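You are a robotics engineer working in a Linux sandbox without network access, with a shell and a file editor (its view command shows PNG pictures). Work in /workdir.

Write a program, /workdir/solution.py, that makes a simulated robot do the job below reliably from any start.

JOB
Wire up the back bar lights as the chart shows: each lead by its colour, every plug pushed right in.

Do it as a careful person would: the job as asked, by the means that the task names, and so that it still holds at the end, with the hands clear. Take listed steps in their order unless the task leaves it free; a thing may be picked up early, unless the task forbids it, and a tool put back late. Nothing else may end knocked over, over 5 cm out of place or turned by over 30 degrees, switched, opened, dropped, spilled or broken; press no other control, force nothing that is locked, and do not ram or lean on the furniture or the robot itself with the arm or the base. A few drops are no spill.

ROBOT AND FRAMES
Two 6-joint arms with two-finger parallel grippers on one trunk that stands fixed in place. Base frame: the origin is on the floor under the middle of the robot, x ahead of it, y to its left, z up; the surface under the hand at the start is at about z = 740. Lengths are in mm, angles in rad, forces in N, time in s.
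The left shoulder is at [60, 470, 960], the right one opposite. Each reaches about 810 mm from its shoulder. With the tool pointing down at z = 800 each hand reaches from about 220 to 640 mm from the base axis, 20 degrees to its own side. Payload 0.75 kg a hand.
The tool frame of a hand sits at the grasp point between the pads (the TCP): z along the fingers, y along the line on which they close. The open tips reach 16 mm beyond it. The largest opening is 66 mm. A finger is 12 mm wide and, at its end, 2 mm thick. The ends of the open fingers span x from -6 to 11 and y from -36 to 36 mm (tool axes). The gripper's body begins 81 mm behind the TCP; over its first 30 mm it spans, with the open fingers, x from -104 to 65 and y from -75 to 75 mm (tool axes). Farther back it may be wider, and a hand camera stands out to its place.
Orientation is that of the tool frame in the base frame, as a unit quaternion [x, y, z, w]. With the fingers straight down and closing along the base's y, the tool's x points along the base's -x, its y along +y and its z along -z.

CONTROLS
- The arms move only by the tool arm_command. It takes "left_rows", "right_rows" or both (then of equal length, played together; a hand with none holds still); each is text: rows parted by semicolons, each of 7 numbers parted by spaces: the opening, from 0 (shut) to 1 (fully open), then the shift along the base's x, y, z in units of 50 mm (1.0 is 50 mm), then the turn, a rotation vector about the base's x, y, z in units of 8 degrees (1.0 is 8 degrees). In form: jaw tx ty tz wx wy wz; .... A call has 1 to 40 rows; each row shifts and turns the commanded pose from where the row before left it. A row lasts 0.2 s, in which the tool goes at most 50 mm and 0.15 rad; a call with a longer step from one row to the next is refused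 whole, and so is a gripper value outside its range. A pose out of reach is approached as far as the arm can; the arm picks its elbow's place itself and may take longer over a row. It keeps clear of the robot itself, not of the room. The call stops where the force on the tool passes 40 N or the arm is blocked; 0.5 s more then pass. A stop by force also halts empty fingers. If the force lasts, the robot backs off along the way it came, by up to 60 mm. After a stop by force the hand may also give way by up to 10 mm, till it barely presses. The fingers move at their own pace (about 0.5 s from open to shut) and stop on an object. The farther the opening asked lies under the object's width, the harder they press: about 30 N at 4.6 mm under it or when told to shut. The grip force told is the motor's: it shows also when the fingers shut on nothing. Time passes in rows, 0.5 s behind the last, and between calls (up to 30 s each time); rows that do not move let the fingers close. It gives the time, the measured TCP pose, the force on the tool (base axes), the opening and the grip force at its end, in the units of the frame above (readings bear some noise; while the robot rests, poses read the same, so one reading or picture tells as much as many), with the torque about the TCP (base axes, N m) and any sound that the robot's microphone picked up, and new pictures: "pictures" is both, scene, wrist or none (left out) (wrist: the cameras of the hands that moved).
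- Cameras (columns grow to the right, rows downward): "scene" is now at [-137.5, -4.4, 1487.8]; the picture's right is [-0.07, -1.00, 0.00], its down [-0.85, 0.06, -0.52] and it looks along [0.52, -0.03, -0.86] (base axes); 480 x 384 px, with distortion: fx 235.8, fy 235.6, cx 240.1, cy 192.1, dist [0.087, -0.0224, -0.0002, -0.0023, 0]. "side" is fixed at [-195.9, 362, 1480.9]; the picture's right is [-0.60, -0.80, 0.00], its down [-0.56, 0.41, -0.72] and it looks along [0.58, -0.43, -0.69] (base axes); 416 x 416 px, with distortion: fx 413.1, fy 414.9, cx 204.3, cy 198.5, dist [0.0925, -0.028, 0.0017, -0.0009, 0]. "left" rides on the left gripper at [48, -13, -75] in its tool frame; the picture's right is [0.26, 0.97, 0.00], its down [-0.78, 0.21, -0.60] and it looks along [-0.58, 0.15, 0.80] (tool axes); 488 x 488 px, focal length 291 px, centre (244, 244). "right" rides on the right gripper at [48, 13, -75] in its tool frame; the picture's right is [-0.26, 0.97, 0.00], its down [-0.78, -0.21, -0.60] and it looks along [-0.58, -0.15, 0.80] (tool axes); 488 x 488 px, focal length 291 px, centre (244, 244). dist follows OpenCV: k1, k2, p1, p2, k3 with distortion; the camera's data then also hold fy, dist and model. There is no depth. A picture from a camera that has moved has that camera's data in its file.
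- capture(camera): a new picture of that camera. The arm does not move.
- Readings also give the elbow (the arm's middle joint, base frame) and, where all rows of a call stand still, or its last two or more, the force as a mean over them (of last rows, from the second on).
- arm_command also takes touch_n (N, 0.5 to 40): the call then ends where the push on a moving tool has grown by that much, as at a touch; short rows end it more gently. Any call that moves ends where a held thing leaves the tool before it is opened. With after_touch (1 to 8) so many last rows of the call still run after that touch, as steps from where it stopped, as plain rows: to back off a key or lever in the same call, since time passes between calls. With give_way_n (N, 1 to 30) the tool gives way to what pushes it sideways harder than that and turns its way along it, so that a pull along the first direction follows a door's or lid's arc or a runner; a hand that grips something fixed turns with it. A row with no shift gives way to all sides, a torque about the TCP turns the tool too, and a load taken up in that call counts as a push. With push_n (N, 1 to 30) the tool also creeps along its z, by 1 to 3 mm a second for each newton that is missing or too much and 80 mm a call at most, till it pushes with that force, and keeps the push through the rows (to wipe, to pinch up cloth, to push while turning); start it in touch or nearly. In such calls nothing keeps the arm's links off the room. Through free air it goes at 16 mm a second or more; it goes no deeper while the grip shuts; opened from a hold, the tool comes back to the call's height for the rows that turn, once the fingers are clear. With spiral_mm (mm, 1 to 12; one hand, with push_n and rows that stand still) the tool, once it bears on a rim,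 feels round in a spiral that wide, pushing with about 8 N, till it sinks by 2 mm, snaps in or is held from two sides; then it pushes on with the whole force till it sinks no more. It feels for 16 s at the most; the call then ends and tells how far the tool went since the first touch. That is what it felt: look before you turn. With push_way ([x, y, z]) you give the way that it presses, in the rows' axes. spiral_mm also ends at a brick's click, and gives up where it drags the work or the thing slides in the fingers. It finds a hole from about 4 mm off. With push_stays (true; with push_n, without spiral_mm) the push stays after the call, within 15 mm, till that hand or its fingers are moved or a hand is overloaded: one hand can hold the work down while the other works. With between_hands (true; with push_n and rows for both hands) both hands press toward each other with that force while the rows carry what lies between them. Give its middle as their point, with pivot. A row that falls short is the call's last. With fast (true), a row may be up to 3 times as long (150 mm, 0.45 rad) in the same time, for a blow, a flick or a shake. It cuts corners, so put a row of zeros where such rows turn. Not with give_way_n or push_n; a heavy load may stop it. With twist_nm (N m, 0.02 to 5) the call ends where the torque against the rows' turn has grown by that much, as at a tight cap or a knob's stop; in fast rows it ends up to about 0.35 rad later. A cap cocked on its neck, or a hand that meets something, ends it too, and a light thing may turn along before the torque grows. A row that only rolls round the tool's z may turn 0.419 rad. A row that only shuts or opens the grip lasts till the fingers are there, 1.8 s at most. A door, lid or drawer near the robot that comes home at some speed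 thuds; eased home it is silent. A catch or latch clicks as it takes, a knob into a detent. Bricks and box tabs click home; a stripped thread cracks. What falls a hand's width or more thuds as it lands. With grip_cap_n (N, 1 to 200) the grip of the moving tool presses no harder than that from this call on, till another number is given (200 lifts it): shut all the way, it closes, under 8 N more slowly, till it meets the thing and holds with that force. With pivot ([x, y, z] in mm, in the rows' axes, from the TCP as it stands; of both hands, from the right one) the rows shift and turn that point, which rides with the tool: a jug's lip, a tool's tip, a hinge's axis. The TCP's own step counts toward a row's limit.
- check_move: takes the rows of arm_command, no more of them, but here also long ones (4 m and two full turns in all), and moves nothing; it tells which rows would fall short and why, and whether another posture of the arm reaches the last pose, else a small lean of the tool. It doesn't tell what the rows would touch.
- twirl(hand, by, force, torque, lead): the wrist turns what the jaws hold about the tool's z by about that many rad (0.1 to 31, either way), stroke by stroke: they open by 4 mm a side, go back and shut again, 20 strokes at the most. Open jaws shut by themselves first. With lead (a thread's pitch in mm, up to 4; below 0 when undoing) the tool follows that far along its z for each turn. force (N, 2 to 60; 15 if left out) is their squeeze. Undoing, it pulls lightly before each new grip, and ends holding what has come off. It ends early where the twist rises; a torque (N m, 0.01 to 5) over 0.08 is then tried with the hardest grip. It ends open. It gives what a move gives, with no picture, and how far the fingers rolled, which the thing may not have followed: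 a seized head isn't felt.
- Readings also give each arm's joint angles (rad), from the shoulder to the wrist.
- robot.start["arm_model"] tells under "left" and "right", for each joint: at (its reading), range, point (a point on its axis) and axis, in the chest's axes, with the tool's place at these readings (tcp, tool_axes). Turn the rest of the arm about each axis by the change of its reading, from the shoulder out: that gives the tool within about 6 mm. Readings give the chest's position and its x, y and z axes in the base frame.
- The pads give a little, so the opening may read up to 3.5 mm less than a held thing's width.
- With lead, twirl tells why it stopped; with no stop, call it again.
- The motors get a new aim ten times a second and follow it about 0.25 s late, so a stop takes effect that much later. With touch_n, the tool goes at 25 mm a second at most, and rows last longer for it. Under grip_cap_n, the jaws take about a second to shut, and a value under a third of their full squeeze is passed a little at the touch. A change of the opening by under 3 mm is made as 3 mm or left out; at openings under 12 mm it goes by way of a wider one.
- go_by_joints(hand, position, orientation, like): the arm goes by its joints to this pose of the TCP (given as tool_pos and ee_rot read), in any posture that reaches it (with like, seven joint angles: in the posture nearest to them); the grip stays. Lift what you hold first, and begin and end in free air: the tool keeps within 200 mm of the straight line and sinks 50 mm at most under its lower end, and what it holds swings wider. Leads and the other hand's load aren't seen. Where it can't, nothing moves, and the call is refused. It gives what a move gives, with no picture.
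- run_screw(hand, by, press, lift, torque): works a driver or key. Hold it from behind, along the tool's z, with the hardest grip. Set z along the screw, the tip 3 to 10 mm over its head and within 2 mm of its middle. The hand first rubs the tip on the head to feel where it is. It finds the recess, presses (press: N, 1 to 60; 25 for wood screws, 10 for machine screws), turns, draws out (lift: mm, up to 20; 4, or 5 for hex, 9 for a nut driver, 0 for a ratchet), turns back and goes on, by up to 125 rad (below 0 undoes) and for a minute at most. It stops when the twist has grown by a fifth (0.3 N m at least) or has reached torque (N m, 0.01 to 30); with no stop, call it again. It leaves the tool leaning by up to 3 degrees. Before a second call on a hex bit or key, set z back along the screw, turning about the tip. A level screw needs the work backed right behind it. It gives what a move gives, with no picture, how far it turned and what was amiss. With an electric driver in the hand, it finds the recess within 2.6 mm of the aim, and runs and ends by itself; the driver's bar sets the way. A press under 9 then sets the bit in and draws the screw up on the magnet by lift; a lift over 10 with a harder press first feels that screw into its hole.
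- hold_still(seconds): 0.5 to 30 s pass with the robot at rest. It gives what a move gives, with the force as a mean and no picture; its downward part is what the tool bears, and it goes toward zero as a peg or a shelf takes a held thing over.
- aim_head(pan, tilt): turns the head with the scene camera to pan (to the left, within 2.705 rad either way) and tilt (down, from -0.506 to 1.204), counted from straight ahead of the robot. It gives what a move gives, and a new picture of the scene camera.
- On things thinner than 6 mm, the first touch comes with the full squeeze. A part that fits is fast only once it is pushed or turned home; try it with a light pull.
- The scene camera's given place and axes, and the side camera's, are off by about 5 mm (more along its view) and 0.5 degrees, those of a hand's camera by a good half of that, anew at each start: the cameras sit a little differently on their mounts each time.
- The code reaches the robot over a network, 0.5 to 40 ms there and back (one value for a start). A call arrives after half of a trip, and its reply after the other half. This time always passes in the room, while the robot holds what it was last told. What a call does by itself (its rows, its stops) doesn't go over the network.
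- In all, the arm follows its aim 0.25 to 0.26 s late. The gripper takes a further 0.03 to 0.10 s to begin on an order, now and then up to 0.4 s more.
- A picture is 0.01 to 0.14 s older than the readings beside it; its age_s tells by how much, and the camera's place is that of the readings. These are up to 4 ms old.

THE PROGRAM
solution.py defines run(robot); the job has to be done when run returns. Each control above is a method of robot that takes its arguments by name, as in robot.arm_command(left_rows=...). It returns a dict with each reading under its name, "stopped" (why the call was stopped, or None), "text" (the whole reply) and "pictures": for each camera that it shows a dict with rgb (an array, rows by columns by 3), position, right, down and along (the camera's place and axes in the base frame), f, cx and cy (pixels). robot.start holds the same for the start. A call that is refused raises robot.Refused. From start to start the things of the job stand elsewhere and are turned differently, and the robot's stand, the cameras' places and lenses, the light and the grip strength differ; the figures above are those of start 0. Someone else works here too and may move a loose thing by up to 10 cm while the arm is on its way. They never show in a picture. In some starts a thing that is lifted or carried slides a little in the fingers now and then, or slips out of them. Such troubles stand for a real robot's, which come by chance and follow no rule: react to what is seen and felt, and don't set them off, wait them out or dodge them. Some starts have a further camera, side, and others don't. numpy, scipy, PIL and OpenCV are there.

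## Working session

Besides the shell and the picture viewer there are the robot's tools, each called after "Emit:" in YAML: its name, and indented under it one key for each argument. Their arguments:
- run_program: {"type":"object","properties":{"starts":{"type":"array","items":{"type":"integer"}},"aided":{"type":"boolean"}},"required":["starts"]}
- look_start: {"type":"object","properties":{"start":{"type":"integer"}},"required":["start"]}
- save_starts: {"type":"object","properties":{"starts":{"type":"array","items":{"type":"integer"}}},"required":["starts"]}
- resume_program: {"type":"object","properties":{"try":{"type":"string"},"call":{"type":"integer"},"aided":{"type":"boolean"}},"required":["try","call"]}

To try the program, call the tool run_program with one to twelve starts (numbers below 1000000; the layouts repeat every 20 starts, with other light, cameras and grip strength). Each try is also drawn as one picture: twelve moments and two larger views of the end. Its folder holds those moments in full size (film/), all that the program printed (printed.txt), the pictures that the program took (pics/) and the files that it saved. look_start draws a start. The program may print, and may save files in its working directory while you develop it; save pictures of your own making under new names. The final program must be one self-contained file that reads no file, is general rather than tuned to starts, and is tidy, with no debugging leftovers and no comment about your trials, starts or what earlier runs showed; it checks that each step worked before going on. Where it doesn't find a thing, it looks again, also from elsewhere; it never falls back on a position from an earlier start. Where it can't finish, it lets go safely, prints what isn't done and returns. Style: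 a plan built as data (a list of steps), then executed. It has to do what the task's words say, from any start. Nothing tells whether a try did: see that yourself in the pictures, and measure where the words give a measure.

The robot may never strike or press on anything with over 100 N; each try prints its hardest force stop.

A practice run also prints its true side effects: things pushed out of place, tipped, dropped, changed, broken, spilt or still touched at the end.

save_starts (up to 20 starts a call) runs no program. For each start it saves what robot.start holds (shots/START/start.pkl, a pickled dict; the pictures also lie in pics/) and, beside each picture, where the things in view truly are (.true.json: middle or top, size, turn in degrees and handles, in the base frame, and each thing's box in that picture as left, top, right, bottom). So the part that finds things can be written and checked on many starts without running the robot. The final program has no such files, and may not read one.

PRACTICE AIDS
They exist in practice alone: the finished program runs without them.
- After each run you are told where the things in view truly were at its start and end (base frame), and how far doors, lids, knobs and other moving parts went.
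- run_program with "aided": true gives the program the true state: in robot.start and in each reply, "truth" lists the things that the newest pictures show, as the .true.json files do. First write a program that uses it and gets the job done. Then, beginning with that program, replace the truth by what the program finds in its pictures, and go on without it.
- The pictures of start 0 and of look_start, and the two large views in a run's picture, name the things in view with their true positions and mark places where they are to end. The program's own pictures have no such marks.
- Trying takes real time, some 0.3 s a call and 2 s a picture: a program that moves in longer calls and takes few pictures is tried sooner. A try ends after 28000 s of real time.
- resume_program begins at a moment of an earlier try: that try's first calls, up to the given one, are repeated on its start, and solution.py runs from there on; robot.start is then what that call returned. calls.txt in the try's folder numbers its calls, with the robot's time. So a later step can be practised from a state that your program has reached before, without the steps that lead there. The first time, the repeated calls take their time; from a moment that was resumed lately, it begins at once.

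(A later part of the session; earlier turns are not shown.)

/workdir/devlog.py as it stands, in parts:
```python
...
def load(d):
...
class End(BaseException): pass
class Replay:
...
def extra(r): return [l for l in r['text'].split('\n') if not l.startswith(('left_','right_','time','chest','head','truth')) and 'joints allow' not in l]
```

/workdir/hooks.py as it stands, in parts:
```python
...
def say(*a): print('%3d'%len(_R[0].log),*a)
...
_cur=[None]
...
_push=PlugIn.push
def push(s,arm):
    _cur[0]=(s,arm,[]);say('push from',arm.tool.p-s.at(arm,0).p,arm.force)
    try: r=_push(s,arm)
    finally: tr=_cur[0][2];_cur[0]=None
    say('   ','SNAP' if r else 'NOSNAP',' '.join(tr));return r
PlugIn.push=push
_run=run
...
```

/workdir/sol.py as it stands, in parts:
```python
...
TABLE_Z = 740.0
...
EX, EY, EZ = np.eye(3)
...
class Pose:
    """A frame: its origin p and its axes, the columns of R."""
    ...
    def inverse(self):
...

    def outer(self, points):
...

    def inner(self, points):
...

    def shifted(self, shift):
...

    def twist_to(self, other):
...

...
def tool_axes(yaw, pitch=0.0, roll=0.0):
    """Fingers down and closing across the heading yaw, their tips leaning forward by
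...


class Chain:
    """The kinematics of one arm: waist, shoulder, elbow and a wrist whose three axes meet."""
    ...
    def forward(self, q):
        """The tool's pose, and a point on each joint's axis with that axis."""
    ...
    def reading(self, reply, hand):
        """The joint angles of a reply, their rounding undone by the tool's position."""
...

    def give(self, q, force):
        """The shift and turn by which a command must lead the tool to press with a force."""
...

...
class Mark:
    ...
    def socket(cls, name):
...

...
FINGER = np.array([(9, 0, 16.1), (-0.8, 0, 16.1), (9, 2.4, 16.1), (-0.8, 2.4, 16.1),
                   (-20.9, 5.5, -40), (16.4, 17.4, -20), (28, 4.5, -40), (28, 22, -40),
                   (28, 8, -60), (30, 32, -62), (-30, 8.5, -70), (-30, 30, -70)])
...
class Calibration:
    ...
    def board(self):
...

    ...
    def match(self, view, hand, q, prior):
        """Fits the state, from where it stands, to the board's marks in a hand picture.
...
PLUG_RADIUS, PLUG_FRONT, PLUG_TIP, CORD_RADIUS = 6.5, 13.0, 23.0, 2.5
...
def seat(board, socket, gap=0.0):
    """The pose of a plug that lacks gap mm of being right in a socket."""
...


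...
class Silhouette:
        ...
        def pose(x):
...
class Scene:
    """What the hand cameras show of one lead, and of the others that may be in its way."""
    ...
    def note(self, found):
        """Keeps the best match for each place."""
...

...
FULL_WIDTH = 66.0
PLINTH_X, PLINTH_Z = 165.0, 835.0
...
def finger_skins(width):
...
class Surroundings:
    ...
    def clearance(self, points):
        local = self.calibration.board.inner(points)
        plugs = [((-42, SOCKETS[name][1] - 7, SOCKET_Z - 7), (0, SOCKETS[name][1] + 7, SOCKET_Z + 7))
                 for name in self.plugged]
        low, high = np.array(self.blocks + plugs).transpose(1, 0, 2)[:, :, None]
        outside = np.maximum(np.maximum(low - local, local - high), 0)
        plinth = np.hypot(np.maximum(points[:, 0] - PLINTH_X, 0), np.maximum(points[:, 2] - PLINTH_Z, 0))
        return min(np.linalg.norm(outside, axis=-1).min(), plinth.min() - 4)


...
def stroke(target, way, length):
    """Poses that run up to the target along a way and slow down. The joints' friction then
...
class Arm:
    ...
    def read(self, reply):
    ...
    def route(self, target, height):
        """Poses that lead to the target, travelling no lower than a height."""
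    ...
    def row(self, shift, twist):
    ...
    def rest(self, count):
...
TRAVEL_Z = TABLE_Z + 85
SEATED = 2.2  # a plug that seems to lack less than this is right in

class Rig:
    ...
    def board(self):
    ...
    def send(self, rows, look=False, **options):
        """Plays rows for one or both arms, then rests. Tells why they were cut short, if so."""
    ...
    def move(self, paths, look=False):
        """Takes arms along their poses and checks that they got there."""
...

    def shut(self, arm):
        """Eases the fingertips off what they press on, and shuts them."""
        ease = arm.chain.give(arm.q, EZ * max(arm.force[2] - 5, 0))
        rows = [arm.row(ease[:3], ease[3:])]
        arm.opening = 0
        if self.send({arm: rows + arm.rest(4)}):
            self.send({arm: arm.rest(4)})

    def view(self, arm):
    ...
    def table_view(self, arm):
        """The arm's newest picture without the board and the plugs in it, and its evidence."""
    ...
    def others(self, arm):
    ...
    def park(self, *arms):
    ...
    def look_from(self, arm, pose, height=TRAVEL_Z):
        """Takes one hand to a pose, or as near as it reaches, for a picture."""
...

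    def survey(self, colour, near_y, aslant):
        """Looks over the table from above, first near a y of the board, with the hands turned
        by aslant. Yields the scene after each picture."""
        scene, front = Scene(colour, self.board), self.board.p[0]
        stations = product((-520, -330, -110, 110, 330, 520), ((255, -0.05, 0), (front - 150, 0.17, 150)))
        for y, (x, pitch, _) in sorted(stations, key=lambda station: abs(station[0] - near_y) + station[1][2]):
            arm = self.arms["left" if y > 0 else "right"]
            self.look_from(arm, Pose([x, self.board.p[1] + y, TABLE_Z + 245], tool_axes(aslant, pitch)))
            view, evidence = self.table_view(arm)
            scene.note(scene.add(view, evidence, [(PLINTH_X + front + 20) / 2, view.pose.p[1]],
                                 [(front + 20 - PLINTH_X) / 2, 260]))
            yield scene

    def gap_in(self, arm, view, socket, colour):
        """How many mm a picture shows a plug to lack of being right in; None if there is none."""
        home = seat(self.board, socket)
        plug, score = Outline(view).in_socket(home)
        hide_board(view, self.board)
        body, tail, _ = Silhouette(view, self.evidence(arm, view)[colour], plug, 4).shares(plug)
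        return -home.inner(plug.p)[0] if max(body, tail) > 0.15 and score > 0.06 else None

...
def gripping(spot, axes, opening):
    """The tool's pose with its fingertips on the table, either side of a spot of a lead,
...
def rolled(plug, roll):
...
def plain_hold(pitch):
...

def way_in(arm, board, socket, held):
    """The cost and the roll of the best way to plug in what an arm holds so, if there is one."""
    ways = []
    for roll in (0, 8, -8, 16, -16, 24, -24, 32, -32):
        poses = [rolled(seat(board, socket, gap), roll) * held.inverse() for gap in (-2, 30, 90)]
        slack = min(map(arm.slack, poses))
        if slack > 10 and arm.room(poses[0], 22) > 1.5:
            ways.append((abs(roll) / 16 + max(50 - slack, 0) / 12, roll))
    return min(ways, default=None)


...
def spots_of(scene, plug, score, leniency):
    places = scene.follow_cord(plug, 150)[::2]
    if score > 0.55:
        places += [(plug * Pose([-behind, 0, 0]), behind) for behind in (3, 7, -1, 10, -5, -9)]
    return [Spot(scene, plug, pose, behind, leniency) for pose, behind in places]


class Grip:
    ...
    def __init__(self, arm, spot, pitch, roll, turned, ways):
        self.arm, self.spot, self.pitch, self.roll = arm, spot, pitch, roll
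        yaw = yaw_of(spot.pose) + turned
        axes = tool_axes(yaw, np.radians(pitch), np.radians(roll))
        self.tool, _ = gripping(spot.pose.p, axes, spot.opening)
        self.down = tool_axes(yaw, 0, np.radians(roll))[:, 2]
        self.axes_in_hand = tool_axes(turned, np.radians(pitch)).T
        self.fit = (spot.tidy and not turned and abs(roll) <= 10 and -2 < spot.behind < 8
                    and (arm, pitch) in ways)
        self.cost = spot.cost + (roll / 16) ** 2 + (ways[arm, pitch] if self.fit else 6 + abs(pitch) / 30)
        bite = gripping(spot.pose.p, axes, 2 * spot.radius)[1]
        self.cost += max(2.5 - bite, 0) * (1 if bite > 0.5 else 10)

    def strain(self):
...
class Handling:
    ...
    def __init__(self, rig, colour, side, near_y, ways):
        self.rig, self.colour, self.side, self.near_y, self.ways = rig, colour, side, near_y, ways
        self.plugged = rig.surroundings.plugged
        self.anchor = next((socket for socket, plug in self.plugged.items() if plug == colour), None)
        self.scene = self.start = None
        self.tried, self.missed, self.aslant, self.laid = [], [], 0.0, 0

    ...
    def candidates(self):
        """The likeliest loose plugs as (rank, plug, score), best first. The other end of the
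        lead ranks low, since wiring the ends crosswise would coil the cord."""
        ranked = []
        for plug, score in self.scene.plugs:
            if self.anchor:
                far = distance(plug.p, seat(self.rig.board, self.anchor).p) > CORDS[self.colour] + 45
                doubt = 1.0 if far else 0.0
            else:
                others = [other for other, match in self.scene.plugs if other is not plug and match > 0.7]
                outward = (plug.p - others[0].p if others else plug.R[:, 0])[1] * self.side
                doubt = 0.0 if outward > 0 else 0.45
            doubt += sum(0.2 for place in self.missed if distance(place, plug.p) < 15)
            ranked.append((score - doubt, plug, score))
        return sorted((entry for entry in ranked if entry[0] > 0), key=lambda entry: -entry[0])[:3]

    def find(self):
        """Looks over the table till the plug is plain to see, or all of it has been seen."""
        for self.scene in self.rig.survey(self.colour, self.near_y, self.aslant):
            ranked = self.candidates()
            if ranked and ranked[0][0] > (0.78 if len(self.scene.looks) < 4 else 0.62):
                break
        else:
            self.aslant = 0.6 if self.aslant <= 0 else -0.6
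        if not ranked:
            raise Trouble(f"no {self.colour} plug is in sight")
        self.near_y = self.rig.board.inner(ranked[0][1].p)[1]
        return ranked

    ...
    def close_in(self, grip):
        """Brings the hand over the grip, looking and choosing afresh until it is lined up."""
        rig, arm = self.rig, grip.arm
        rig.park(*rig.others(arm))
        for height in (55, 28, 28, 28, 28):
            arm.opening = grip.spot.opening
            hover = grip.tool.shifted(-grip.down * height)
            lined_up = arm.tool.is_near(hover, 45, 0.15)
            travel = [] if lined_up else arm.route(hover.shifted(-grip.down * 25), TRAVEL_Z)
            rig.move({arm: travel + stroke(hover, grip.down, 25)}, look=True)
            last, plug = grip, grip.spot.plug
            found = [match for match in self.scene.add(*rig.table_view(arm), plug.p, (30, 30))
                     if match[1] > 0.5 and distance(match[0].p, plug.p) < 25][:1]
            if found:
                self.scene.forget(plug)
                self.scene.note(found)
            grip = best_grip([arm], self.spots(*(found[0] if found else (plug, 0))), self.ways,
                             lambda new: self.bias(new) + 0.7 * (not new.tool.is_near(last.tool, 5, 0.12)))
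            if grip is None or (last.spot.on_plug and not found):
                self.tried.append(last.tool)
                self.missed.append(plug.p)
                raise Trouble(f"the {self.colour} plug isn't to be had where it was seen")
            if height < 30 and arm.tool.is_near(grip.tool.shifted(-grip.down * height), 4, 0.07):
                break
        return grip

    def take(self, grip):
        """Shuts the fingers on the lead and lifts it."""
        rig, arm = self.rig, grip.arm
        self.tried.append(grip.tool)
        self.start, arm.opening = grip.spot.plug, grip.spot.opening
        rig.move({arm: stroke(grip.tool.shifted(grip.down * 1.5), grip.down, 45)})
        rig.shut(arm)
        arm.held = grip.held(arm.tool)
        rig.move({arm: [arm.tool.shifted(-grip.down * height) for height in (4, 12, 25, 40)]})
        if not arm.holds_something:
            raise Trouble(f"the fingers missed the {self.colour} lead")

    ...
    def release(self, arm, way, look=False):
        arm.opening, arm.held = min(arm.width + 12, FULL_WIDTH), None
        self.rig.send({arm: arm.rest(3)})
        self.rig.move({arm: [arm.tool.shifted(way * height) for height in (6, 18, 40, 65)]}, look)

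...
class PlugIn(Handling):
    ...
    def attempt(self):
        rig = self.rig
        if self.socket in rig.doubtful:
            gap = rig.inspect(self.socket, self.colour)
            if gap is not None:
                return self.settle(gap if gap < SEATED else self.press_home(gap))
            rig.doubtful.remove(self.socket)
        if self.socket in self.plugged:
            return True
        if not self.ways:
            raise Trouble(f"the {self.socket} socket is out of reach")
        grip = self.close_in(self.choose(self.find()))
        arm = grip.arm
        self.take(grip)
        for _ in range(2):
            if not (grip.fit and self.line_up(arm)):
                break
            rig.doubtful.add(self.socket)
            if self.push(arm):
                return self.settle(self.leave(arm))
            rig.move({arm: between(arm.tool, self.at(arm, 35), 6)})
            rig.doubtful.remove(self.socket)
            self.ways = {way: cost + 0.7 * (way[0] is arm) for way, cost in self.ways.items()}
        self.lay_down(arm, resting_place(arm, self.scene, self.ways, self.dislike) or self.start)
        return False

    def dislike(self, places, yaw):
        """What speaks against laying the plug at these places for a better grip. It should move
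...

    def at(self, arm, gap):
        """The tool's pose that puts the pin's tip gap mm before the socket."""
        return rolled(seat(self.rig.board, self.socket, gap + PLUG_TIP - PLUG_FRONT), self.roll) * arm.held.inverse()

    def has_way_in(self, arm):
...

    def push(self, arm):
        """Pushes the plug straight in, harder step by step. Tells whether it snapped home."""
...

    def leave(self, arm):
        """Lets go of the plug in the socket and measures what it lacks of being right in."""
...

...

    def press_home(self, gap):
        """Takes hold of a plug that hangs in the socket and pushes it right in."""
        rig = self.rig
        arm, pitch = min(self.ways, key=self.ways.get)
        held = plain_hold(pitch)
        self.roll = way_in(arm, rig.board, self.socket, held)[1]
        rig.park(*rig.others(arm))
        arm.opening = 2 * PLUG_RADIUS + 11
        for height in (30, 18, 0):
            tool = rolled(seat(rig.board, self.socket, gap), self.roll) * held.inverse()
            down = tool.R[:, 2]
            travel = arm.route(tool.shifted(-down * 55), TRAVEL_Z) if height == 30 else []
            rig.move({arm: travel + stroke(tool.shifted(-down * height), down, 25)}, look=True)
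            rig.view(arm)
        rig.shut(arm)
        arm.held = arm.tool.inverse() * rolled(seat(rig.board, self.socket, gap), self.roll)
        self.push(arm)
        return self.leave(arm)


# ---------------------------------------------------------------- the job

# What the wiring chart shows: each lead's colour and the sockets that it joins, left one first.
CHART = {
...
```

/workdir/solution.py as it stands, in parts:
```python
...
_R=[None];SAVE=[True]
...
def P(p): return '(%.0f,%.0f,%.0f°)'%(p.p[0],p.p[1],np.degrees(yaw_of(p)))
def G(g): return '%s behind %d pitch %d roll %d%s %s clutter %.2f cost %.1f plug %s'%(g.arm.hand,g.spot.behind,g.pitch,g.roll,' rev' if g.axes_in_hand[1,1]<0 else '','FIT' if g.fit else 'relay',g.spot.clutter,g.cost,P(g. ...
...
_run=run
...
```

View /workdir/v/ev.png

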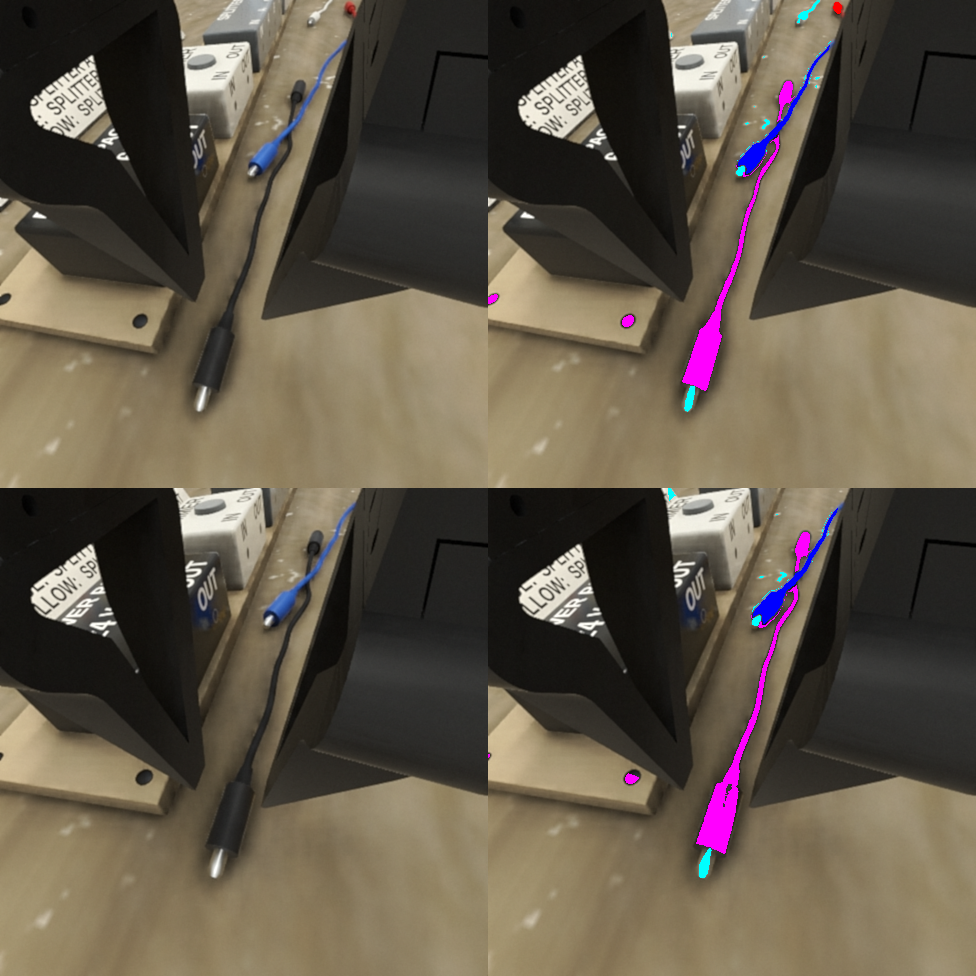

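```bash
cd /workdir && cat > t_body.py <<'EOF'
import sys,glob,re; sys.path.insert(0,'/workdir')
from devlog import *
import sol as S
np.set_printoptions(precision=1,suppress=True,linewidth=190)
rows=[]
for d in sorted(glob.glob('runs/01[012]_*')):
    st,L=load(d);L=[l for l in L if l[0]=='call'];ch={h:S.Chain(st,h) for h in S.HANDS}
    for i,l in enumerate(L):
        r=l[3]
        if not isinstance(r,dict): continue
        for h in S.HANDS:
            if h+'_rows' not in l[2]: continue
            q=ch[h].reading(r,h);t=ch[h].forward(q)[0];P=t.outer(np.vstack([S.HAND_BODY,S.finger_skins(r[h+'_width'])]))
            c=np.hypot(np.maximum(P[:,0]-165,0),np.maximum(P[:,2]-835,0));k=c.argmin()
            hit=[x for x in extra(r) if "robot's body" in x and h in x]
            if hit or c.min()<16: rows.append((c.min(),d[5:],i+1,h,bool(hit),t.p,np.degrees(S.Rotation.from_matrix(t.R).as_euler('ZXY')),P[k],t.inner(P[k]),hit[0][-32:] if hit else ''))
for r in sorted(rows,key=lambda r:r[0]):
    if r[4] or r[0]<9: print('%.1f'%r[0],*r[1:])
print(len(rows))
EOF
python t_body.py | cut -c1-200 | head -50
cat > t_ci.py <<'EOF'
import sys,os,pickle; sys.path.insert(0,'/workdir')
import solution as S, numpy as np, cv2
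from devlog import *
d=os.path.abspath(sys.argv[1]);os.chdir('/workdir/v/off');S.SAVE[0]=False
R=Replay(d);S._R[0]=R
add=S.Scene.add
def a(s,view,ev,*r):
    o=add(s,view,ev,*r)
    if len(R.log)>=28: print(len(R.log),[(S.P(p),round(c,2)) for p,c in o])
    if len(R.log)>31: raise End()
    return o
S.Scene.add=a
bg=S.best_grip
def b(*a):
    g=bg(*a);print('grip',g and S.G(g));return g
S.best_grip=b
try: S._run(R)
except End: pass
EOF
python t_ci.py runs/012_start9 | tail -9
```

```text
5.2 010_start19 328 left False [245.8 -68.5 756.9] [  78.1   -0.2 -176.7] [168.6 -69.8 838.8] [ 22.  75. -81.] 
9.4 012_start4 45 right True [211.8 -42.8 761.6] [-94.   -6.4 168.3] [148.4  -0.4 844.4] [ 22. -75. -81.] dy; short by 3.0 mm and 0.0 rad)
9.8 012_start0 203 right True [233.7  67.9 760.2] [ 97.3   7.  161.2] [174.2  12.9 838.4] [ 22.  75. -81.] dy; short by 4.0 mm and 0.0 rad)
11.1 012_start1 120 right True [225.8 134.3 765.5] [102.6   9.5 150.3] [176.   62.6 836.5] [ 22.  75. -81.] dy; short by 3.0 mm and 0.0 rad)
11.8 012_start0 193 right True [236.4  69.3 761.6] [ 96.5   6.8 161.1] [175.9  15.  839.5] [ 22.  75. -81.] dy; short by 4.0 mm and 0.0 rad)
46
grip left behind 3 pitch 0 roll 10 rev relay clutter 0.00 cost 6.4 plug (510,412,87°)
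 27 choose 0s left behind 3 pitch 0 roll 10 rev relay clutter 0.00 cost 6.4 plug (510,412,87°)
29 [('(512,412,87°)', 0.61)]
grip left behind 3 pitch 0 roll 10 rev relay clutter 0.00 cost 6.4 plug (512,412,87°)
30 [('(512,412,87°)', 0.43)]
grip left behind 38 pitch 0 roll 0 rev relay clutter 0.00 cost 10.9 plug (512,412,87°)
 30 TROUBLE in close_in : the black plug isn't to be had where it was seen
31 [('(511,411,86°)', 0.59)]
32 []
```

```bash
cd /workdir && python - <<'EOF'
import glob,re,collections,numpy as np
D=collections.defaultdict(list);F=collections.defaultdict(list);G=collections.defaultdict(list)
for d in sorted(glob.glob('runs/012_*')):
    for l in open(d+'/out.txt'):
        if '=====' in l: c=l.split()[2]
        m=re.search(r'close_in.*\[(\S+)\]',l)
        if m: D[c].append(float(m[1]))
        m=re.search(r'find (\d+)',l)
        if m: F[c].append(int(m[1]))
        m=re.search(r'gap (.*) (None|-?\d+\.\d) \[.*\] (\S+) \[ *(\S+) +(\S+)',l)
        if m: G[m[1]].append([float(x) for x in m.groups()[1:]])
for c in D: print(c,np.sort(D[c])[:8],np.sort(F[c])[-10:])
for c in G: g=np.array(G[c]);print(c,'gap',g[:,0].min(),g[:,0].max(),'score',g[:,1].min(),'body',g[:,2].min(),'tail',g[:,3].min())
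EOF
```

```text
black [0.6  0.64 0.68 0.73 0.76 0.76 0.77 0.77] [ 4  4  4  4  4  4  4 12 12 12]
white [0.78 0.83 0.85 0.86 0.87 0.87 0.87 0.88] [ 4  4  4  5  5  5  5  5  5 12]
yellow [0.87 0.92 0.94 0.95 0.95 0.95 0.95 0.95] [1 1 1 1 1 1 1 1 1 3]
red [0.81 0.9  0.91 0.92 0.92 0.92 0.92 0.93] [1 1 1 1 2 2 2 3 3 4]
blue [0.53 0.62 0.76 0.86 0.88 0.89 0.89 0.89] [3 3 3 3 4 4 4 4 4 4]
shelf light gap -0.8 0.4 score 0.23 body 44.0 tail 85.0
menu light gap -0.7 0.2 score 0.28 body 45.0 tail 85.0
till light gap -1.1 4.5 score 0.23 body 37.0 tail 68.0
splitter C gap -0.5 1.4 score 0.2 body 30.0 tail 80.0
splitter B gap -1.0 0.4 score 0.2 body 26.0 tail 70.0
splitter A gap -0.7 0.6 score 0.18 body 31.0 tail 53.0
splitter IN gap -0.1 1.6 score 0.26 body 41.0 tail 74.0
dimmer OUT gap -0.0 1.0 score 0.35 body 45.0 tail 83.0
dimmer IN gap -1.4 -0.1 score 0.27 body 35.0 tail 53.0
power pack OUT gap -1.5 -0.1 score 0.23 body 33.0 tail 56.0
```

```bash
cd /workdir && cat > ed.py <<'EOF'
import glob
P={f.split('/')[-1][:2]:f for f in glob.glob('/workdir/src/p*.py')}
P['h']='/workdir/hooks.py'
def sub(f,a,b):
    f=P[f];s=open(f).read();assert s.count(a)==1,(f,a,s.count(a));open(f,'w').write(s.replace(a,b))
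EOF
python - <<'EOF'
from ed import *
sub('p5',"plinth.min() - 4)","plinth.min() - 10)")
sub('p6',"""    def shut(self, arm):
        \"\"\"Eases the fingertips off what they press on, and shuts them.\"\"\"
        ease = arm.chain.give(arm.q, EZ * max(arm.force[2] - 5, 0))
        rows = [arm.row(ease[:3], ease[3:])]
        arm.opening = 0
        if self.send({arm: rows + arm.rest(4)}):
            self.send({arm: arm.rest(4)})
""","""    def set_fingers(self, arm, opening):
        \"\"\"Eases the fingertips off what they press on, and opens or shuts them.\"\"\"
        ease = arm.chain.give(arm.q, EZ * max(arm.force[2] - 8, 0))
        rows = [arm.row(ease[:3], ease[3:])]
        arm.opening = opening
        if self.send({arm: rows + arm.rest(4)}):
            self.send({arm: arm.rest(4)})
""")
s=open(P['p6']).read();a=s.index("    def survey(");b=s.index("    def gap_in(")
s=s[:a]+'''    def survey(self, colour, near_y, offset):
        """Looks over the table from above, first near a y of the board, and from places that
        are shifted along it by offset. Yields the scene after each picture."""
        scene, front = Scene(colour, self.board), self.board.p[0]
        sights = ((0, 255, 0.0, -0.05), (150, front - 150, 0.0, 0.17), (300, 290, 0.7, 0.0), (450, 290, -0.7, 0.0))
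        stations = [(abs(y - near_y) + delay, y, *sight)
                    for y in (-520, -330, -110, 110, 330, 520) for delay, *sight in sights]
        for _, y, x, yaw, pitch in sorted(stations):
            arm = self.arms["left" if y > 0 else "right"]
            place = [x, self.board.p[1] + y + offset, TABLE_Z + 245]
            try:
                self.look_from(arm, Pose(place, tool_axes(-yaw * arm.side, pitch)))
            except Trouble:
                continue
            view, evidence = self.table_view(arm)
            scene.note(scene.add(view, evidence, [(PLINTH_X + front + 20) / 2, view.pose.p[1]],
                                 [(front + 20 - PLINTH_X) / 2, 260]))
            yield scene

'''+s[b:]
open(P['p6'],'w').write(s)
sub('p6',"SEATED = 2.2 ","SEATED = 2.4 ")
sub('p7',"""def way_in(arm,""","""def tail_hold(pitch):
    \"\"\"A plug's pose in fingers that shut on its tail, just behind its body.\"\"\"
    held = plain_hold(pitch) * Pose([0, 0, 2.5])
    x, _, z = held.inner(np.linspace(FINGER[1], FINGER[4], 40)).T
    return held * Pose([x[z < PLUG_RADIUS].max() + PLUG_FRONT + 1.5, 0, 0])


def way_in(arm,""")
sub('p7',"if score > 0.55:","if score > 0.4:")
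sub('p7',"        self.tool, _ = gripping(spot.pose.p, axes, spot.opening)","        self.tool, first_bite = gripping(spot.pose.p, axes, spot.opening)")
sub('p7',"""        self.cost += max(2.5 - bite, 0) * (1 if bite > 0.5 else 10)
""","""        self.cost += max(2.5 - bite, 0) * (1 if bite > 0.5 else 10) + 2 * self.fit * max(2.8 - first_bite, 0)
""")
sub('p8',"self.tried, self.missed, self.aslant, self.laid = [], [], 0.0, 0","self.tried, self.missed, self.offset, self.laid = [], [], 0, 0")
sub('p8',"""        for self.scene in self.rig.survey(self.colour, self.near_y, self.aslant):
            ranked = self.candidates()
            if ranked and ranked[0][0] > (0.78 if len(self.scene.looks) < 4 else 0.62):
                break
        else:
            self.aslant = 0.6 if self.aslant <= 0 else -0.6
""","""        ranked = []
        for self.scene in self.rig.survey(self.colour, self.near_y, self.offset):
            ranked = self.candidates()
            if ranked and ranked[0][0] > np.interp(len(self.scene.looks), [3, 4, 10], [0.78, 0.64, 0.56]):
                break
        else:
            self.offset = 60 if self.offset <= 0 else -60
""")
sub('p8',"if match[1] > 0.5 and distance","if match[1] > 0.4 and distance")
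sub('p8',"""        rig.shut(arm)
        arm.held = grip.held""","""        rig.set_fingers(arm, 0)
        arm.held = grip.held""")
sub('p8',"""        arm.opening, arm.held = min(arm.width + 12, FULL_WIDTH), None
        self.rig.send({arm: arm.rest(3)})
""","""        self.rig.set_fingers(arm, min(arm.width + 12, FULL_WIDTH))
        arm.held = None
""")
sub('p8',"""            rig.doubtful.remove(self.socket)
            self.ways = {way: cost + 0.7 * (way[0] is arm) for way, cost in self.ways.items()}
""","""            rig.doubtful.remove(self.socket)
            self.distrust(arm)
""")
sub('p8',"""    def dislike(self""","""    def distrust(self, arm):
        self.ways = {way: cost + 0.7 * (way[0] is arm) for way, cost in self.ways.items()}

    def dislike(self""")
s=open(P['p8']).read();a=s.index("    def push(");b=s.index("    def leave(");c=s.index("    def press_home(")
s=s[:a]+'''    def push(self, arm, inside=False):
        """Pushes the plug straight in, harder step by step, till it snaps home or gets no
        farther. Tells whether its pin got into the socket, which it may be already."""
        rig, way = self.rig, self.rig.board.R[:, 0]
        first, idle, sent = arm.tool, arm.force, np.zeros(6)
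        steps_left, snapped, depths = 30, False, []
        while steps_left > 0:
            tool, target, load = arm.tool, self.at(arm, 0), arm.force - idle
            miss = (target * arm.held).p - (tool * arm.held).p
            depth, thrust = -miss @ way, -load @ way
            depths.append(depth)
            at_rim = not inside and len(depths) > 3 and depth < min(5, depths[-4] + 0.6) and thrust > 10
            if at_rim or thrust > 32 + 8 * inside or depth > 15 + 3 * inside:
                break
            aside, press = miss + depth * way, 2.0 * way * (depth > 0)
            if depth > 3:  # the socket guides the pin now, so the hand yields to it
                aside *= 1 - 1 / max(np.linalg.norm(aside), 1)
                press += 0.35 * (load + thrust * way)
            if inside and thrust > 20 and not snapped:
                press += 5.0 * way
            step = np.r_[1.2 * way + np.clip(0.7 * aside, -1.5, 1.5), 0.6 * tool.twist_to(target)]
            step += arm.chain.give(arm.q, press)
            sent += step
            steps_left -= 1
            if rig.send({arm: [arm.row(step[:3], step[3:])]}):
                return depth > 4
            if not snapped and "snap" in str(rig.reply.get("heard")):
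                snapped, steps_left = True, 1
        lead = sent - np.r_[arm.tool.p - first.p - 3 * way, first.twist_to(arm.tool)]
        rig.send({arm: [arm.row(-lead[:3] / 3, -lead[3:] / 3)] * 3})
        return snapped or depth > 5

'''+s[b:c]+'''    def press_home(self, gap):
        """Pushes a plug that hangs in the socket right in. The fingers shut behind its body,
        so it can't slide in them."""
        rig = self.rig
        arm, pitch = min(self.ways, key=self.ways.get)
        self.distrust(arm)
        _, self.roll = way_in(arm, rig.board, self.socket, plain_hold(pitch)) or (None, 0)
        rig.park(*rig.others(arm))
        arm.opening = 2 * PLUG_RADIUS + 9
        for height in (30, 18, 0):
            tool = self.posed(gap) * tail_hold(pitch).inverse()
            down = tool.R[:, 2]
            travel = arm.route(tool.shifted(-down * 55), TRAVEL_Z) if height == 30 else []
            rig.move({arm: travel + stroke(tool.shifted(-down * height), down, 25)}, look=True)
            rig.view(arm)
        rig.set_fingers(arm, 0)
        arm.held = arm.tool.inverse() * self.posed(gap)
        if arm.holds_something:
            self.push(arm, inside=True)
        return self.leave(arm)


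'''
open(P['p8'],'w').write(s)
sub('p8',"""    def at(self, arm, gap):
        \"\"\"The tool's pose that puts the pin's tip gap mm before the socket.\"\"\"
        return rolled(seat(self.rig.board, self.socket, gap + PLUG_TIP - PLUG_FRONT), self.roll) * arm.held.inverse()
""","""    def posed(self, gap):
        return rolled(seat(self.rig.board, self.socket, gap), self.roll)

    def at(self, arm, gap):
        \"\"\"The tool's pose that puts the pin's tip gap mm before the socket.\"\"\"
        return self.posed(gap + PLUG_TIP - PLUG_FRONT) * arm.held.inverse()
""")
sub('h',"""def push(s,arm):
    _cur[0]=(s,arm,[]);say('push from',arm.tool.p-s.at(arm,0).p,arm.force)
    try: r=_push(s,arm)
    finally: tr=_cur[0][2];_cur[0]=None
    say('   ','SNAP' if r else 'NOSNAP',' '.join(tr));return r
""","""def push(s,arm,**k):
    _cur[0]=(s,arm,[]);say('push from',arm.tool.p-s.at(arm,0).p,arm.force,'w',arm.width)
    try: r=_push(s,arm,**k)
    finally: tr=_cur[0][2];_cur[0]=None
    say('   ','SNAP' if '*' in ''.join(tr) else 'NOSNAP',r,' '.join(tr));return r
""")
EOF
./mkdev.sh; cat mkdev.sh build.sh; grep -n "def let_go" -A12 sol.py | head -14; python -c "
import sol as S
for p in (10,20,30): h=S.tail_hold(p);print(p,h.inner(S.FINGER[:2]).round(1).tolist())"
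```

```text
#!/bin/bash
cd /workdir; ./build.sh; cat sol.py hooks.py > solution.py; python3 -c "import solution"
#!/bin/bash
cd /workdir; cat src/p[0-9]*.py > sol.py
1610:    def let_go(self):
1611-        """After something went wrong: puts back what is held, or else lets go of it where it is."""
1612-        for arm in self.rig.arms.values():
1613-            if arm.held is not None and arm.holds_something:
1614-                with suppress(Trouble):
1615-                    self.lay_down(arm, self.start)
1616-            if arm.held is not None:
1617-                with suppress(Trouble):
1618-                    self.release(arm, EZ)
1619-
1620-
1621-class SetAside(Handling):
1622-    """Draws a loose lead out to the far left, into a lane at this x of the board."""
10 [[-26.5, 0.0, -9.0], [-16.8, 0.0, -7.3]]
20 [[-23.7, 0.0, -9.0], [-14.5, 0.0, -5.6]]
30 [[-23.0, 0.0, -9.0], [-14.5, 0.0, -4.1]]
```

```bash
cd /workdir && python - <<'EOF'
from ed import *
sub('p8',"min(self.ways, key=self.ways.get)","min(self.ways, key=lambda way: self.ways[way] + abs(way[1] - 20) / 5)")
EOF
./mkdev.sh && sed -i 's/if at_rim or thrust > 32 + 8 \* inside/if at_rim or (not inside and depth > 5.3) or thrust > 32 + 8 * inside/' solution.py && grep -c "depth > 5.3" solution.py
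```

```text
1
```

Emit:
run_program:
  starts: [13,14,15,16,17,18,24,32]

```text
start 13: the program ran to its end; ended at 1844 s after 989 calls; force stops 20, the hardest at 40 N; side effects: none; picture: runs/013_start13/film.png
truly, at the start (base frame, mm): black lead middle [400.0, 202.0, 743.0]; black plug middle [387.0, 339.0, 746.0], turned 5.0 degrees; black plug middle [413.0, 67.0, 746.0], turned 6.0 degrees; white lead middle [340.0, -223.0, 743.0]; white plug middle [339.0, -86.0, 746.0], turned 0.0 degrees; white plug middle [343.0, -359.0, 746.0], turned 1.0 degrees; red lead middle [298.0, 75.0, 743.0]; red plug middle [296.0, 312.0, 746.0], turned -3.0 degrees; red plug middle [301.0, -162.0, 746.0], turned 3.0 degrees; blue lead middle [250.0, 81.0, 743.0]; blue plug middle [228.0, 337.0, 746.0], turned 2.0 degrees; blue plug middle [270.0, -175.0, 746.0], turned 13.0 degrees; yellow lead middle [224.0, 28.0, 743.0]; yellow plug middle [189.0, 219.0, 746.0], turned -158.0 degrees; yellow plug middle [225.0, -168.0, 746.0], turned 178.0 degrees
truly, at the end (base frame, mm): black lead middle [358.0, 263.0, 760.0]; black plug middle [432.0, 310.0, 770.0], turned -179.0 degrees; black plug middle [432.0, 221.0, 770.0], turned -117.0 degrees; white lead middle [357.0, 123.0, 758.0]; white plug middle [431.0, 169.0, 769.0], turned 110.0 degrees; white plug middle [430.0, 84.0, 769.0], turned 105.0 degrees; red lead middle [329.0, -106.0, 752.0]; red plug middle [431.0, 38.0, 770.0], turned 98.0 degrees; red plug middle [431.0, -250.0, 770.0], turned 96.0 degrees; blue lead middle [328.0, -180.0, 755.0]; blue plug middle [432.0, -8.0, 770.0], turned 100.0 degrees; blue plug middle [432.0, -350.0, 770.0], turned 91.0 degrees; yellow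 lead middle [326.0, -101.0, 753.0]; yellow plug middle [426.0, -53.0, 768.0], turned 97.0 degrees; yellow plug middle [432.0, -150.0, 770.0], turned -92.0 degrees

start 14: the program ran to its end; ended at 2968 s after 1653 calls; force stops 37, the hardest at 40 N; side effects: none; picture: runs/013_start14/film.png
truly, at the start (base frame, mm): black lead middle [331.0, 228.0, 743.0]; black plug middle [308.0, 363.0, 746.0], turned 9.0 degrees; black plug middle [355.0, 94.0, 746.0], turned 11.0 degrees; white lead middle [375.0, -203.0, 743.0]; white plug middle [383.0, -66.0, 746.0], turned -4.0 degrees; white plug middle [368.0, -339.0, 746.0], turned -2.0 degrees; red lead middle [355.0, -77.0, 743.0]; red plug middle [399.0, 156.0, 746.0], turned -14.0 degrees; red plug middle [312.0, -310.0, 746.0], turned -8.0 degrees; blue lead middle [247.0, -60.0, 743.0]; blue plug middle [272.0, 196.0, 746.0], turned -173.0 degrees; blue plug middle [222.0, -315.0, 746.0], turned 8.0 degrees; yellow lead middle [229.0, 65.0, 743.0]; yellow plug middle [235.0, 262.0, 746.0], turned -180.0 degrees; yellow plug middle [195.0, -127.0, 746.0], turned 160.0 degrees; wiring chart middle [767.0, 3.0, 873.0], turned -83.0 degrees
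truly, at the end (base frame, mm): black lead middle [358.0, 263.0, 761.0]; black plug middle [432.0, 310.0, 770.0], turned 84.0 degrees; black plug middle [432.0, 221.0, 770.0], turned -97.0 degrees; white lead middle [358.0, 122.0, 760.0]; white plug middle [431.0, 169.0, 769.0], turned 114.0 degrees; white plug middle [431.0, 83.0, 770.0], turned 103.0 degrees; red lead middle [329.0, -107.0, 752.0]; red plug middle [432.0, 38.0, 770.0], turned 97.0 degrees; red plug middle [432.0, -250.0, 770.0], turned 102.0 degrees; blue lead middle [323.0, -185.0, 753.0]; blue plug middle [425.0, -11.0, 769.0], turned 116.0 degrees; blue plug middle [431.0, -350.0, 770.0], turned 93.0 degrees; yellow lead middle [326.0, -108.0, 754.0]; yellow plug middle [426.0, -53.0, 768.0], turned 93.0 degrees; yellow plug middle [431.0, -151.0, 770.0], turned -91.0 degrees

start 15: the program ran to its end; ended at 2608 s after 1392 calls; force stops 44, the hardest at 40 N; side effects: none; picture: runs/013_start15/film.png
truly, at the start (base frame, mm): black lead middle [454.0, 185.0, 743.0]; black plug middle [458.0, 322.0, 746.0], turned -2.0 degrees; black plug middle [450.0, 49.0, 746.0], turned -1.0 degrees; white lead middle [400.0, -148.0, 745.0]; white plug middle [430.0, -15.0, 746.0], turned -17.0 degrees; white plug middle [387.0, -284.0, 746.0], turned -6.0 degrees; red lead middle [401.0, 1.0, 743.0]; red plug middle [366.0, 235.0, 746.0], turned 7.0 degrees; red plug middle [433.0, -233.0, 746.0], turned 2.0 degrees; blue lead middle [334.0, 111.0, 744.0]; blue plug middle [333.0, 368.0, 746.0], turned 177.0 degrees; blue plug middle [332.0, -145.0, 746.0], turned 179.0 degrees; yellow lead middle [337.0, 197.0, 743.0]; yellow plug middle [386.0, 387.0, 746.0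], turned 171.0 degrees; yellow plug middle [288.0, 7.0, 746.0], turned -7.0 degrees
truly, at the end (base frame, mm): black lead middle [408.0, 364.0, 759.0]; black plug middle [481.0, 410.0, 769.0], turned 121.0 degrees; black plug middle [482.0, 321.0, 770.0], turned -90.0 degrees; white lead middle [408.0, 224.0, 758.0]; white plug middle [481.0, 269.0, 769.0], turned -96.0 degrees; white plug middle [481.0, 184.0, 769.0], turned 95.0 degrees; red lead middle [380.0, -8.0, 751.0]; red plug middle [481.0, 138.0, 769.0], turned 111.0 degrees; red plug middle [481.0, -150.0, 770.0], turned 119.0 degrees; blue lead middle [378.0, -78.0, 752.0]; blue plug middle [481.0, 92.0, 770.0], turned -99.0 degrees; blue plug middle [482.0, -250.0, 770.0], turned 96.0 degrees; yellow lead middle [373.0, 1.0, 751.0]; yellow plug middle [474.0, 46.0, 764.0], turned 160.0 degrees; yellow plug middle [477.0, -50.0, 769.0], turned -118.0 degrees

start 16: the program ran to its end; ended at 4742 s after 2127 calls; force stops 19, the hardest at 42 N; side effects: bl yellow lead a on the floor; bl yellow lead b on the floor; picture: runs/013_start16/film.png
truly, at the start (base frame, mm): black lead middle [450.0, 332.0, 743.0]; black plug middle [443.0, 469.0, 746.0], turned 2.0 degrees; black plug middle [457.0, 196.0, 746.0], turned 4.0 degrees; white lead middle [459.0, -89.0, 743.0]; white plug middle [478.0, 46.0, 746.0], turned -8.0 degrees; white plug middle [441.0, -225.0, 746.0], turned -7.0 degrees; red lead middle [413.0, 121.0, 743.0]; red plug middle [405.0, 357.0, 746.0], turned -2.0 degrees; red plug middle [420.0, -116.0, 746.0], turned 4.0 degrees; blue lead middle [352.0, 12.0, 743.0]; blue plug middle [380.0, 267.0, 746.0], turned -29.0 degrees; blue plug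 middle [324.0, -243.0, 746.0], turned 3.0 degrees; yellow lead middle [325.0, 165.0, 744.0]; yellow plug middle [325.0, 361.0, 746.0], turned -178.0 degrees; yellow plug middle [278.0, -23.0, 746.0], turned 156.0 degrees
truly, at the end (base frame, mm): black lead middle [458.0, 364.0, 758.0]; black plug middle [532.0, 410.0, 769.0], turned -144.0 degrees; black plug middle [531.0, 321.0, 769.0], turned 108.0 degrees; white lead middle [458.0, 224.0, 758.0]; white plug middle [531.0, 269.0, 769.0], turned 154.0 degrees; white plug middle [530.0, 184.0, 769.0], turned -167.0 degrees; red lead middle [428.0, -8.0, 751.0]; red plug middle [531.0, 138.0, 769.0], turned 109.0 degrees; red plug middle [532.0, -150.0, 770.0], turned 124.0 degrees; blue lead middle [428.0, -83.0, 752.0]; blue plug middle [531.0, 92.0, 769.0], turned 100.0 degrees; blue plug middle [532.0, -250.0, 770.0], turned 137.0 degrees; yellow lead middle [312.0, -203.0, 5.0]; yellow plug middle [145.0, -197.0, 7.0], turned 121.0 degrees; yellow plug middle [410.0, -344.0, 7.0], turned 12.0 degrees

start 17: the program ran to its end; ended at 933 s after 468 calls; force stops 5, the hardest at 40 N; side effects: none; picture: runs/013_start17/film.png
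truly, at the start (base frame, mm): black lead middle [430.0, 122.0, 743.0]; black plug middle [448.0, 258.0, 746.0], turned -8.0 degrees; black plug middle [413.0, -13.0, 746.0], turned -7.0 degrees; white lead middle [409.0, -224.0, 743.0]; white plug middle [426.0, -88.0, 746.0], turned -7.0 degrees; white plug middle [393.0, -359.0, 746.0], turned -6.0 degrees; red lead middle [342.0, 53.0, 743.0]; red plug middle [327.0, 289.0, 746.0], turned 0.0 degrees; red plug middle [357.0, -183.0, 746.0], turned 6.0 degrees; blue lead middle [368.0, -17.0, 743.0]; blue plug middle [364.0, 240.0, 746.0], turned -171.0 degrees; blue plug middle [372.0, -273.0, 746.0], turned 12.0 degrees; yellow lead middle [281.0, -35.0, 743.0]; yellow plug middle [279.0, 162.0, 746.0], turned -174.0 degrees; yellow plug middle [283.0, -231.0, 746.0], turned 31.0 degrees
truly, at the end (base frame, mm): black lead middle [409.0, 212.0, 761.0]; black plug middle [482.0, 260.0, 770.0], turned -122.0 degrees; black plug middle [482.0, 170.0, 770.0], turned 99.0 degrees; white lead middle [407.0, 74.0, 758.0]; white plug middle [481.0, 118.0, 769.0], turned 129.0 degrees; white plug middle [481.0, 34.0, 769.0], turned 95.0 degrees; red lead middle [379.0, -159.0, 753.0]; red plug middle [482.0, -12.0, 770.0], turned -91.0 degrees; red plug middle [482.0, -300.0, 770.0], turned 95.0 degrees; blue lead middle [378.0, -228.0, 751.0]; blue plug middle [482.0, -58.0, 769.0], turned -107.0 degrees; blue plug middle [481.0, -400.0, 770.0], turned 88.0 degrees; yellow lead middle [378.0, -156.0, 755.0]; yellow plug middle [481.0, -104.0, 770.0], turned 102.0 degrees; yellow plug middle [481.0, -200.0, 770.0], turned 100.0 degrees

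start 18: the program ran to its end; ended at 1265 s after 637 calls; force stops 13, the hardest at 77 N; side effects: none; picture: runs/013_start18/film.png
truly, at the start (base frame, mm): black lead middle [391.0, 85.0, 743.0]; black plug middle [378.0, 221.0, 746.0], turned -174.0 degrees; black plug middle [402.0, -52.0, 746.0], turned -176.0 degrees; white lead middle [367.0, -109.0, 746.0]; white plug middle [391.0, 25.0, 750.0], turned -13.0 degrees; white plug middle [362.0, -245.0, 746.0], turned 0.0 degrees; red lead middle [357.0, 80.0, 743.0]; red plug middle [331.0, 315.0, 746.0], turned 6.0 degrees; red plug middle [385.0, -154.0, 746.0], turned 2.0 degrees; blue lead middle [317.0, 84.0, 743.0]; blue plug middle [295.0, 340.0, 746.0], turned -164.0 degrees; blue plug middle [338.0, -171.0, 746.0], turned 16.0 degrees; yellow lead middle [246.0, -9.0, 743.0]; yellow plug middle [243.0, 187.0, 746.0], turned -173.0 degrees; yellow plug middle [248.0, -206.0, 746.0], turned 32.0 degrees; wiring chart middle [713.0, -6.0, 873.0], turned -100.0 degrees
truly, at the end (base frame, mm): black lead middle [358.0, 263.0, 761.0]; black plug middle [432.0, 310.0, 770.0], turned 78.0 degrees; black plug middle [432.0, 221.0, 770.0], turned -96.0 degrees; white lead middle [358.0, 124.0, 760.0]; white plug middle [432.0, 169.0, 769.0], turned 95.0 degrees; white plug middle [431.0, 84.0, 769.0], turned -122.0 degrees; red lead middle [334.0, -110.0, 752.0]; red plug middle [432.0, 38.0, 770.0], turned 96.0 degrees; red plug middle [431.0, -250.0, 770.0], turned 100.0 degrees; blue lead middle [330.0, -177.0, 752.0]; blue plug middle [431.0, -9.0, 769.0], turned -100.0 degrees; blue plug middle [431.0, -350.0, 770.0], turned 98.0 degrees; yellow lead middle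 [337.0, -79.0, 755.0]; yellow plug middle [430.0, -54.0, 769.0], turned -94.0 degrees; yellow plug middle [431.0, -151.0, 769.0], turned -100.0 degrees

start 24: the program ran to its end; ended at 2332 s after 1254 calls; force stops 13, the hardest at 40 N; side effects: none; picture: runs/013_start24/film.png
truly, at the start (base frame, mm): black lead middle [364.0, 193.0, 744.0]; black plug middle [392.0, 327.0, 746.0], turned -10.0 degrees; black plug middle [340.0, 58.0, 746.0], turned -11.0 degrees; white lead middle [334.0, -180.0, 745.0]; white plug middle [397.0, -58.0, 747.0], turned -28.0 degrees; white plug middle [285.0, -307.0, 746.0], turned -20.0 degrees; red lead middle [358.0, 98.0, 743.0]; red plug middle [327.0, 333.0, 746.0], turned 7.0 degrees; red plug middle [389.0, -137.0, 746.0], turned 8.0 degrees; blue lead middle [312.0, 132.0, 743.0]; blue plug middle [291.0, 388.0, 746.0], turned -163.0 degrees; blue plug middle [333.0, -124.0, 746.0], turned 16.0 degrees; yellow lead middle [222.0, 151.0, 743.0]; yellow plug middle [237.0, 347.0, 746.0], turned -178.0 degrees; yellow plug middle [208.0, -45.0, 746.0], turned 27.0 degrees; wiring chart middle [727.0, -2.0, 873.0], turned -83.0 degrees
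truly, at the end (base frame, mm): black lead middle [359.0, 313.0, 760.0]; black plug middle [432.0, 360.0, 770.0], turned -90.0 degrees; black plug middle [432.0, 271.0, 769.0], turned 94.0 degrees; white lead middle [358.0, 174.0, 762.0]; white plug middle [431.0, 219.0, 770.0], turned -90.0 degrees; white plug middle [431.0, 133.0, 769.0], turned 92.0 degrees; red lead middle [333.0, -61.0, 752.0]; red plug middle [431.0, 88.0, 769.0], turned -106.0 degrees; red plug middle [432.0, -200.0, 770.0], turned 95.0 degrees; blue lead middle [328.0, -122.0, 751.0]; blue plug middle [425.0, 43.0, 768.0], turned 170.0 degrees; blue plug middle [431.0, -300.0, 770.0], turned 95.0 degrees; yellow lead middle [326.0, -54.0, 754.0]; yellow plug middle [425.0, -1.0, 764.0], turned 112.0 degrees; yellow plug middle [432.0, -100.0, 770.0], turned -173.0 degrees

start 32: the program ran to its end; ended at 1793 s after 930 calls; force stops 27, the hardest at 46 N; side effects: none; picture: runs/013_start32/film.png
truly, at the start (base frame, mm): black lead middle [352.0, 146.0, 743.0]; black plug middle [316.0, 278.0, 746.0], turned 15.0 degrees; black plug middle [389.0, 15.0, 746.0], turned 16.0 degrees; white lead middle [446.0, -212.0, 743.0]; white plug middle [454.0, -75.0, 746.0], turned -4.0 degrees; red lead middle [367.0, -138.0, 745.0]; red plug middle [407.0, 92.0, 747.0], turned -23.0 degrees; red plug middle [362.0, -374.0, 746.0], turned -1.0 degrees; blue lead middle [424.0, -2.0, 743.0]; blue plug middle [462.0, 252.0, 746.0], turned 178.0 degrees; blue plug middle [385.0, -256.0, 746.0], turned 3.0 degrees; yellow lead middle [298.0, -114.0, 743.0]; yellow plug middle [291.0, 83.0, 746.0], turned -172.0 degrees; yellow plug middle [306.0, -311.0, 746.0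], turned 33.0 degrees
truly, at the end (base frame, mm): black lead middle [408.0, 213.0, 760.0]; black plug middle [482.0, 260.0, 770.0], turned 98.0 degrees; black plug middle [482.0, 171.0, 770.0], turned -105.0 degrees; white lead middle [408.0, 72.0, 758.0]; white plug middle [481.0, 118.0, 769.0], turned 108.0 degrees; red lead middle [376.0, -159.0, 753.0]; red plug middle [478.0, -13.0, 769.0], turned 119.0 degrees; red plug middle [481.0, -300.0, 770.0], turned 154.0 degrees; blue lead middle [380.0, -229.0, 751.0]; blue plug middle [479.0, -58.0, 770.0], turned 113.0 degrees; blue plug middle [481.0, -400.0, 770.0], turned 93.0 degrees; yellow lead middle [379.0, -154.0, 754.0]; yellow plug middle [481.0, -104.0, 770.0], turned 94.0 degrees; yellow plug middle [481.0, -200.0, 770.0], turned 138.0 degrees
```

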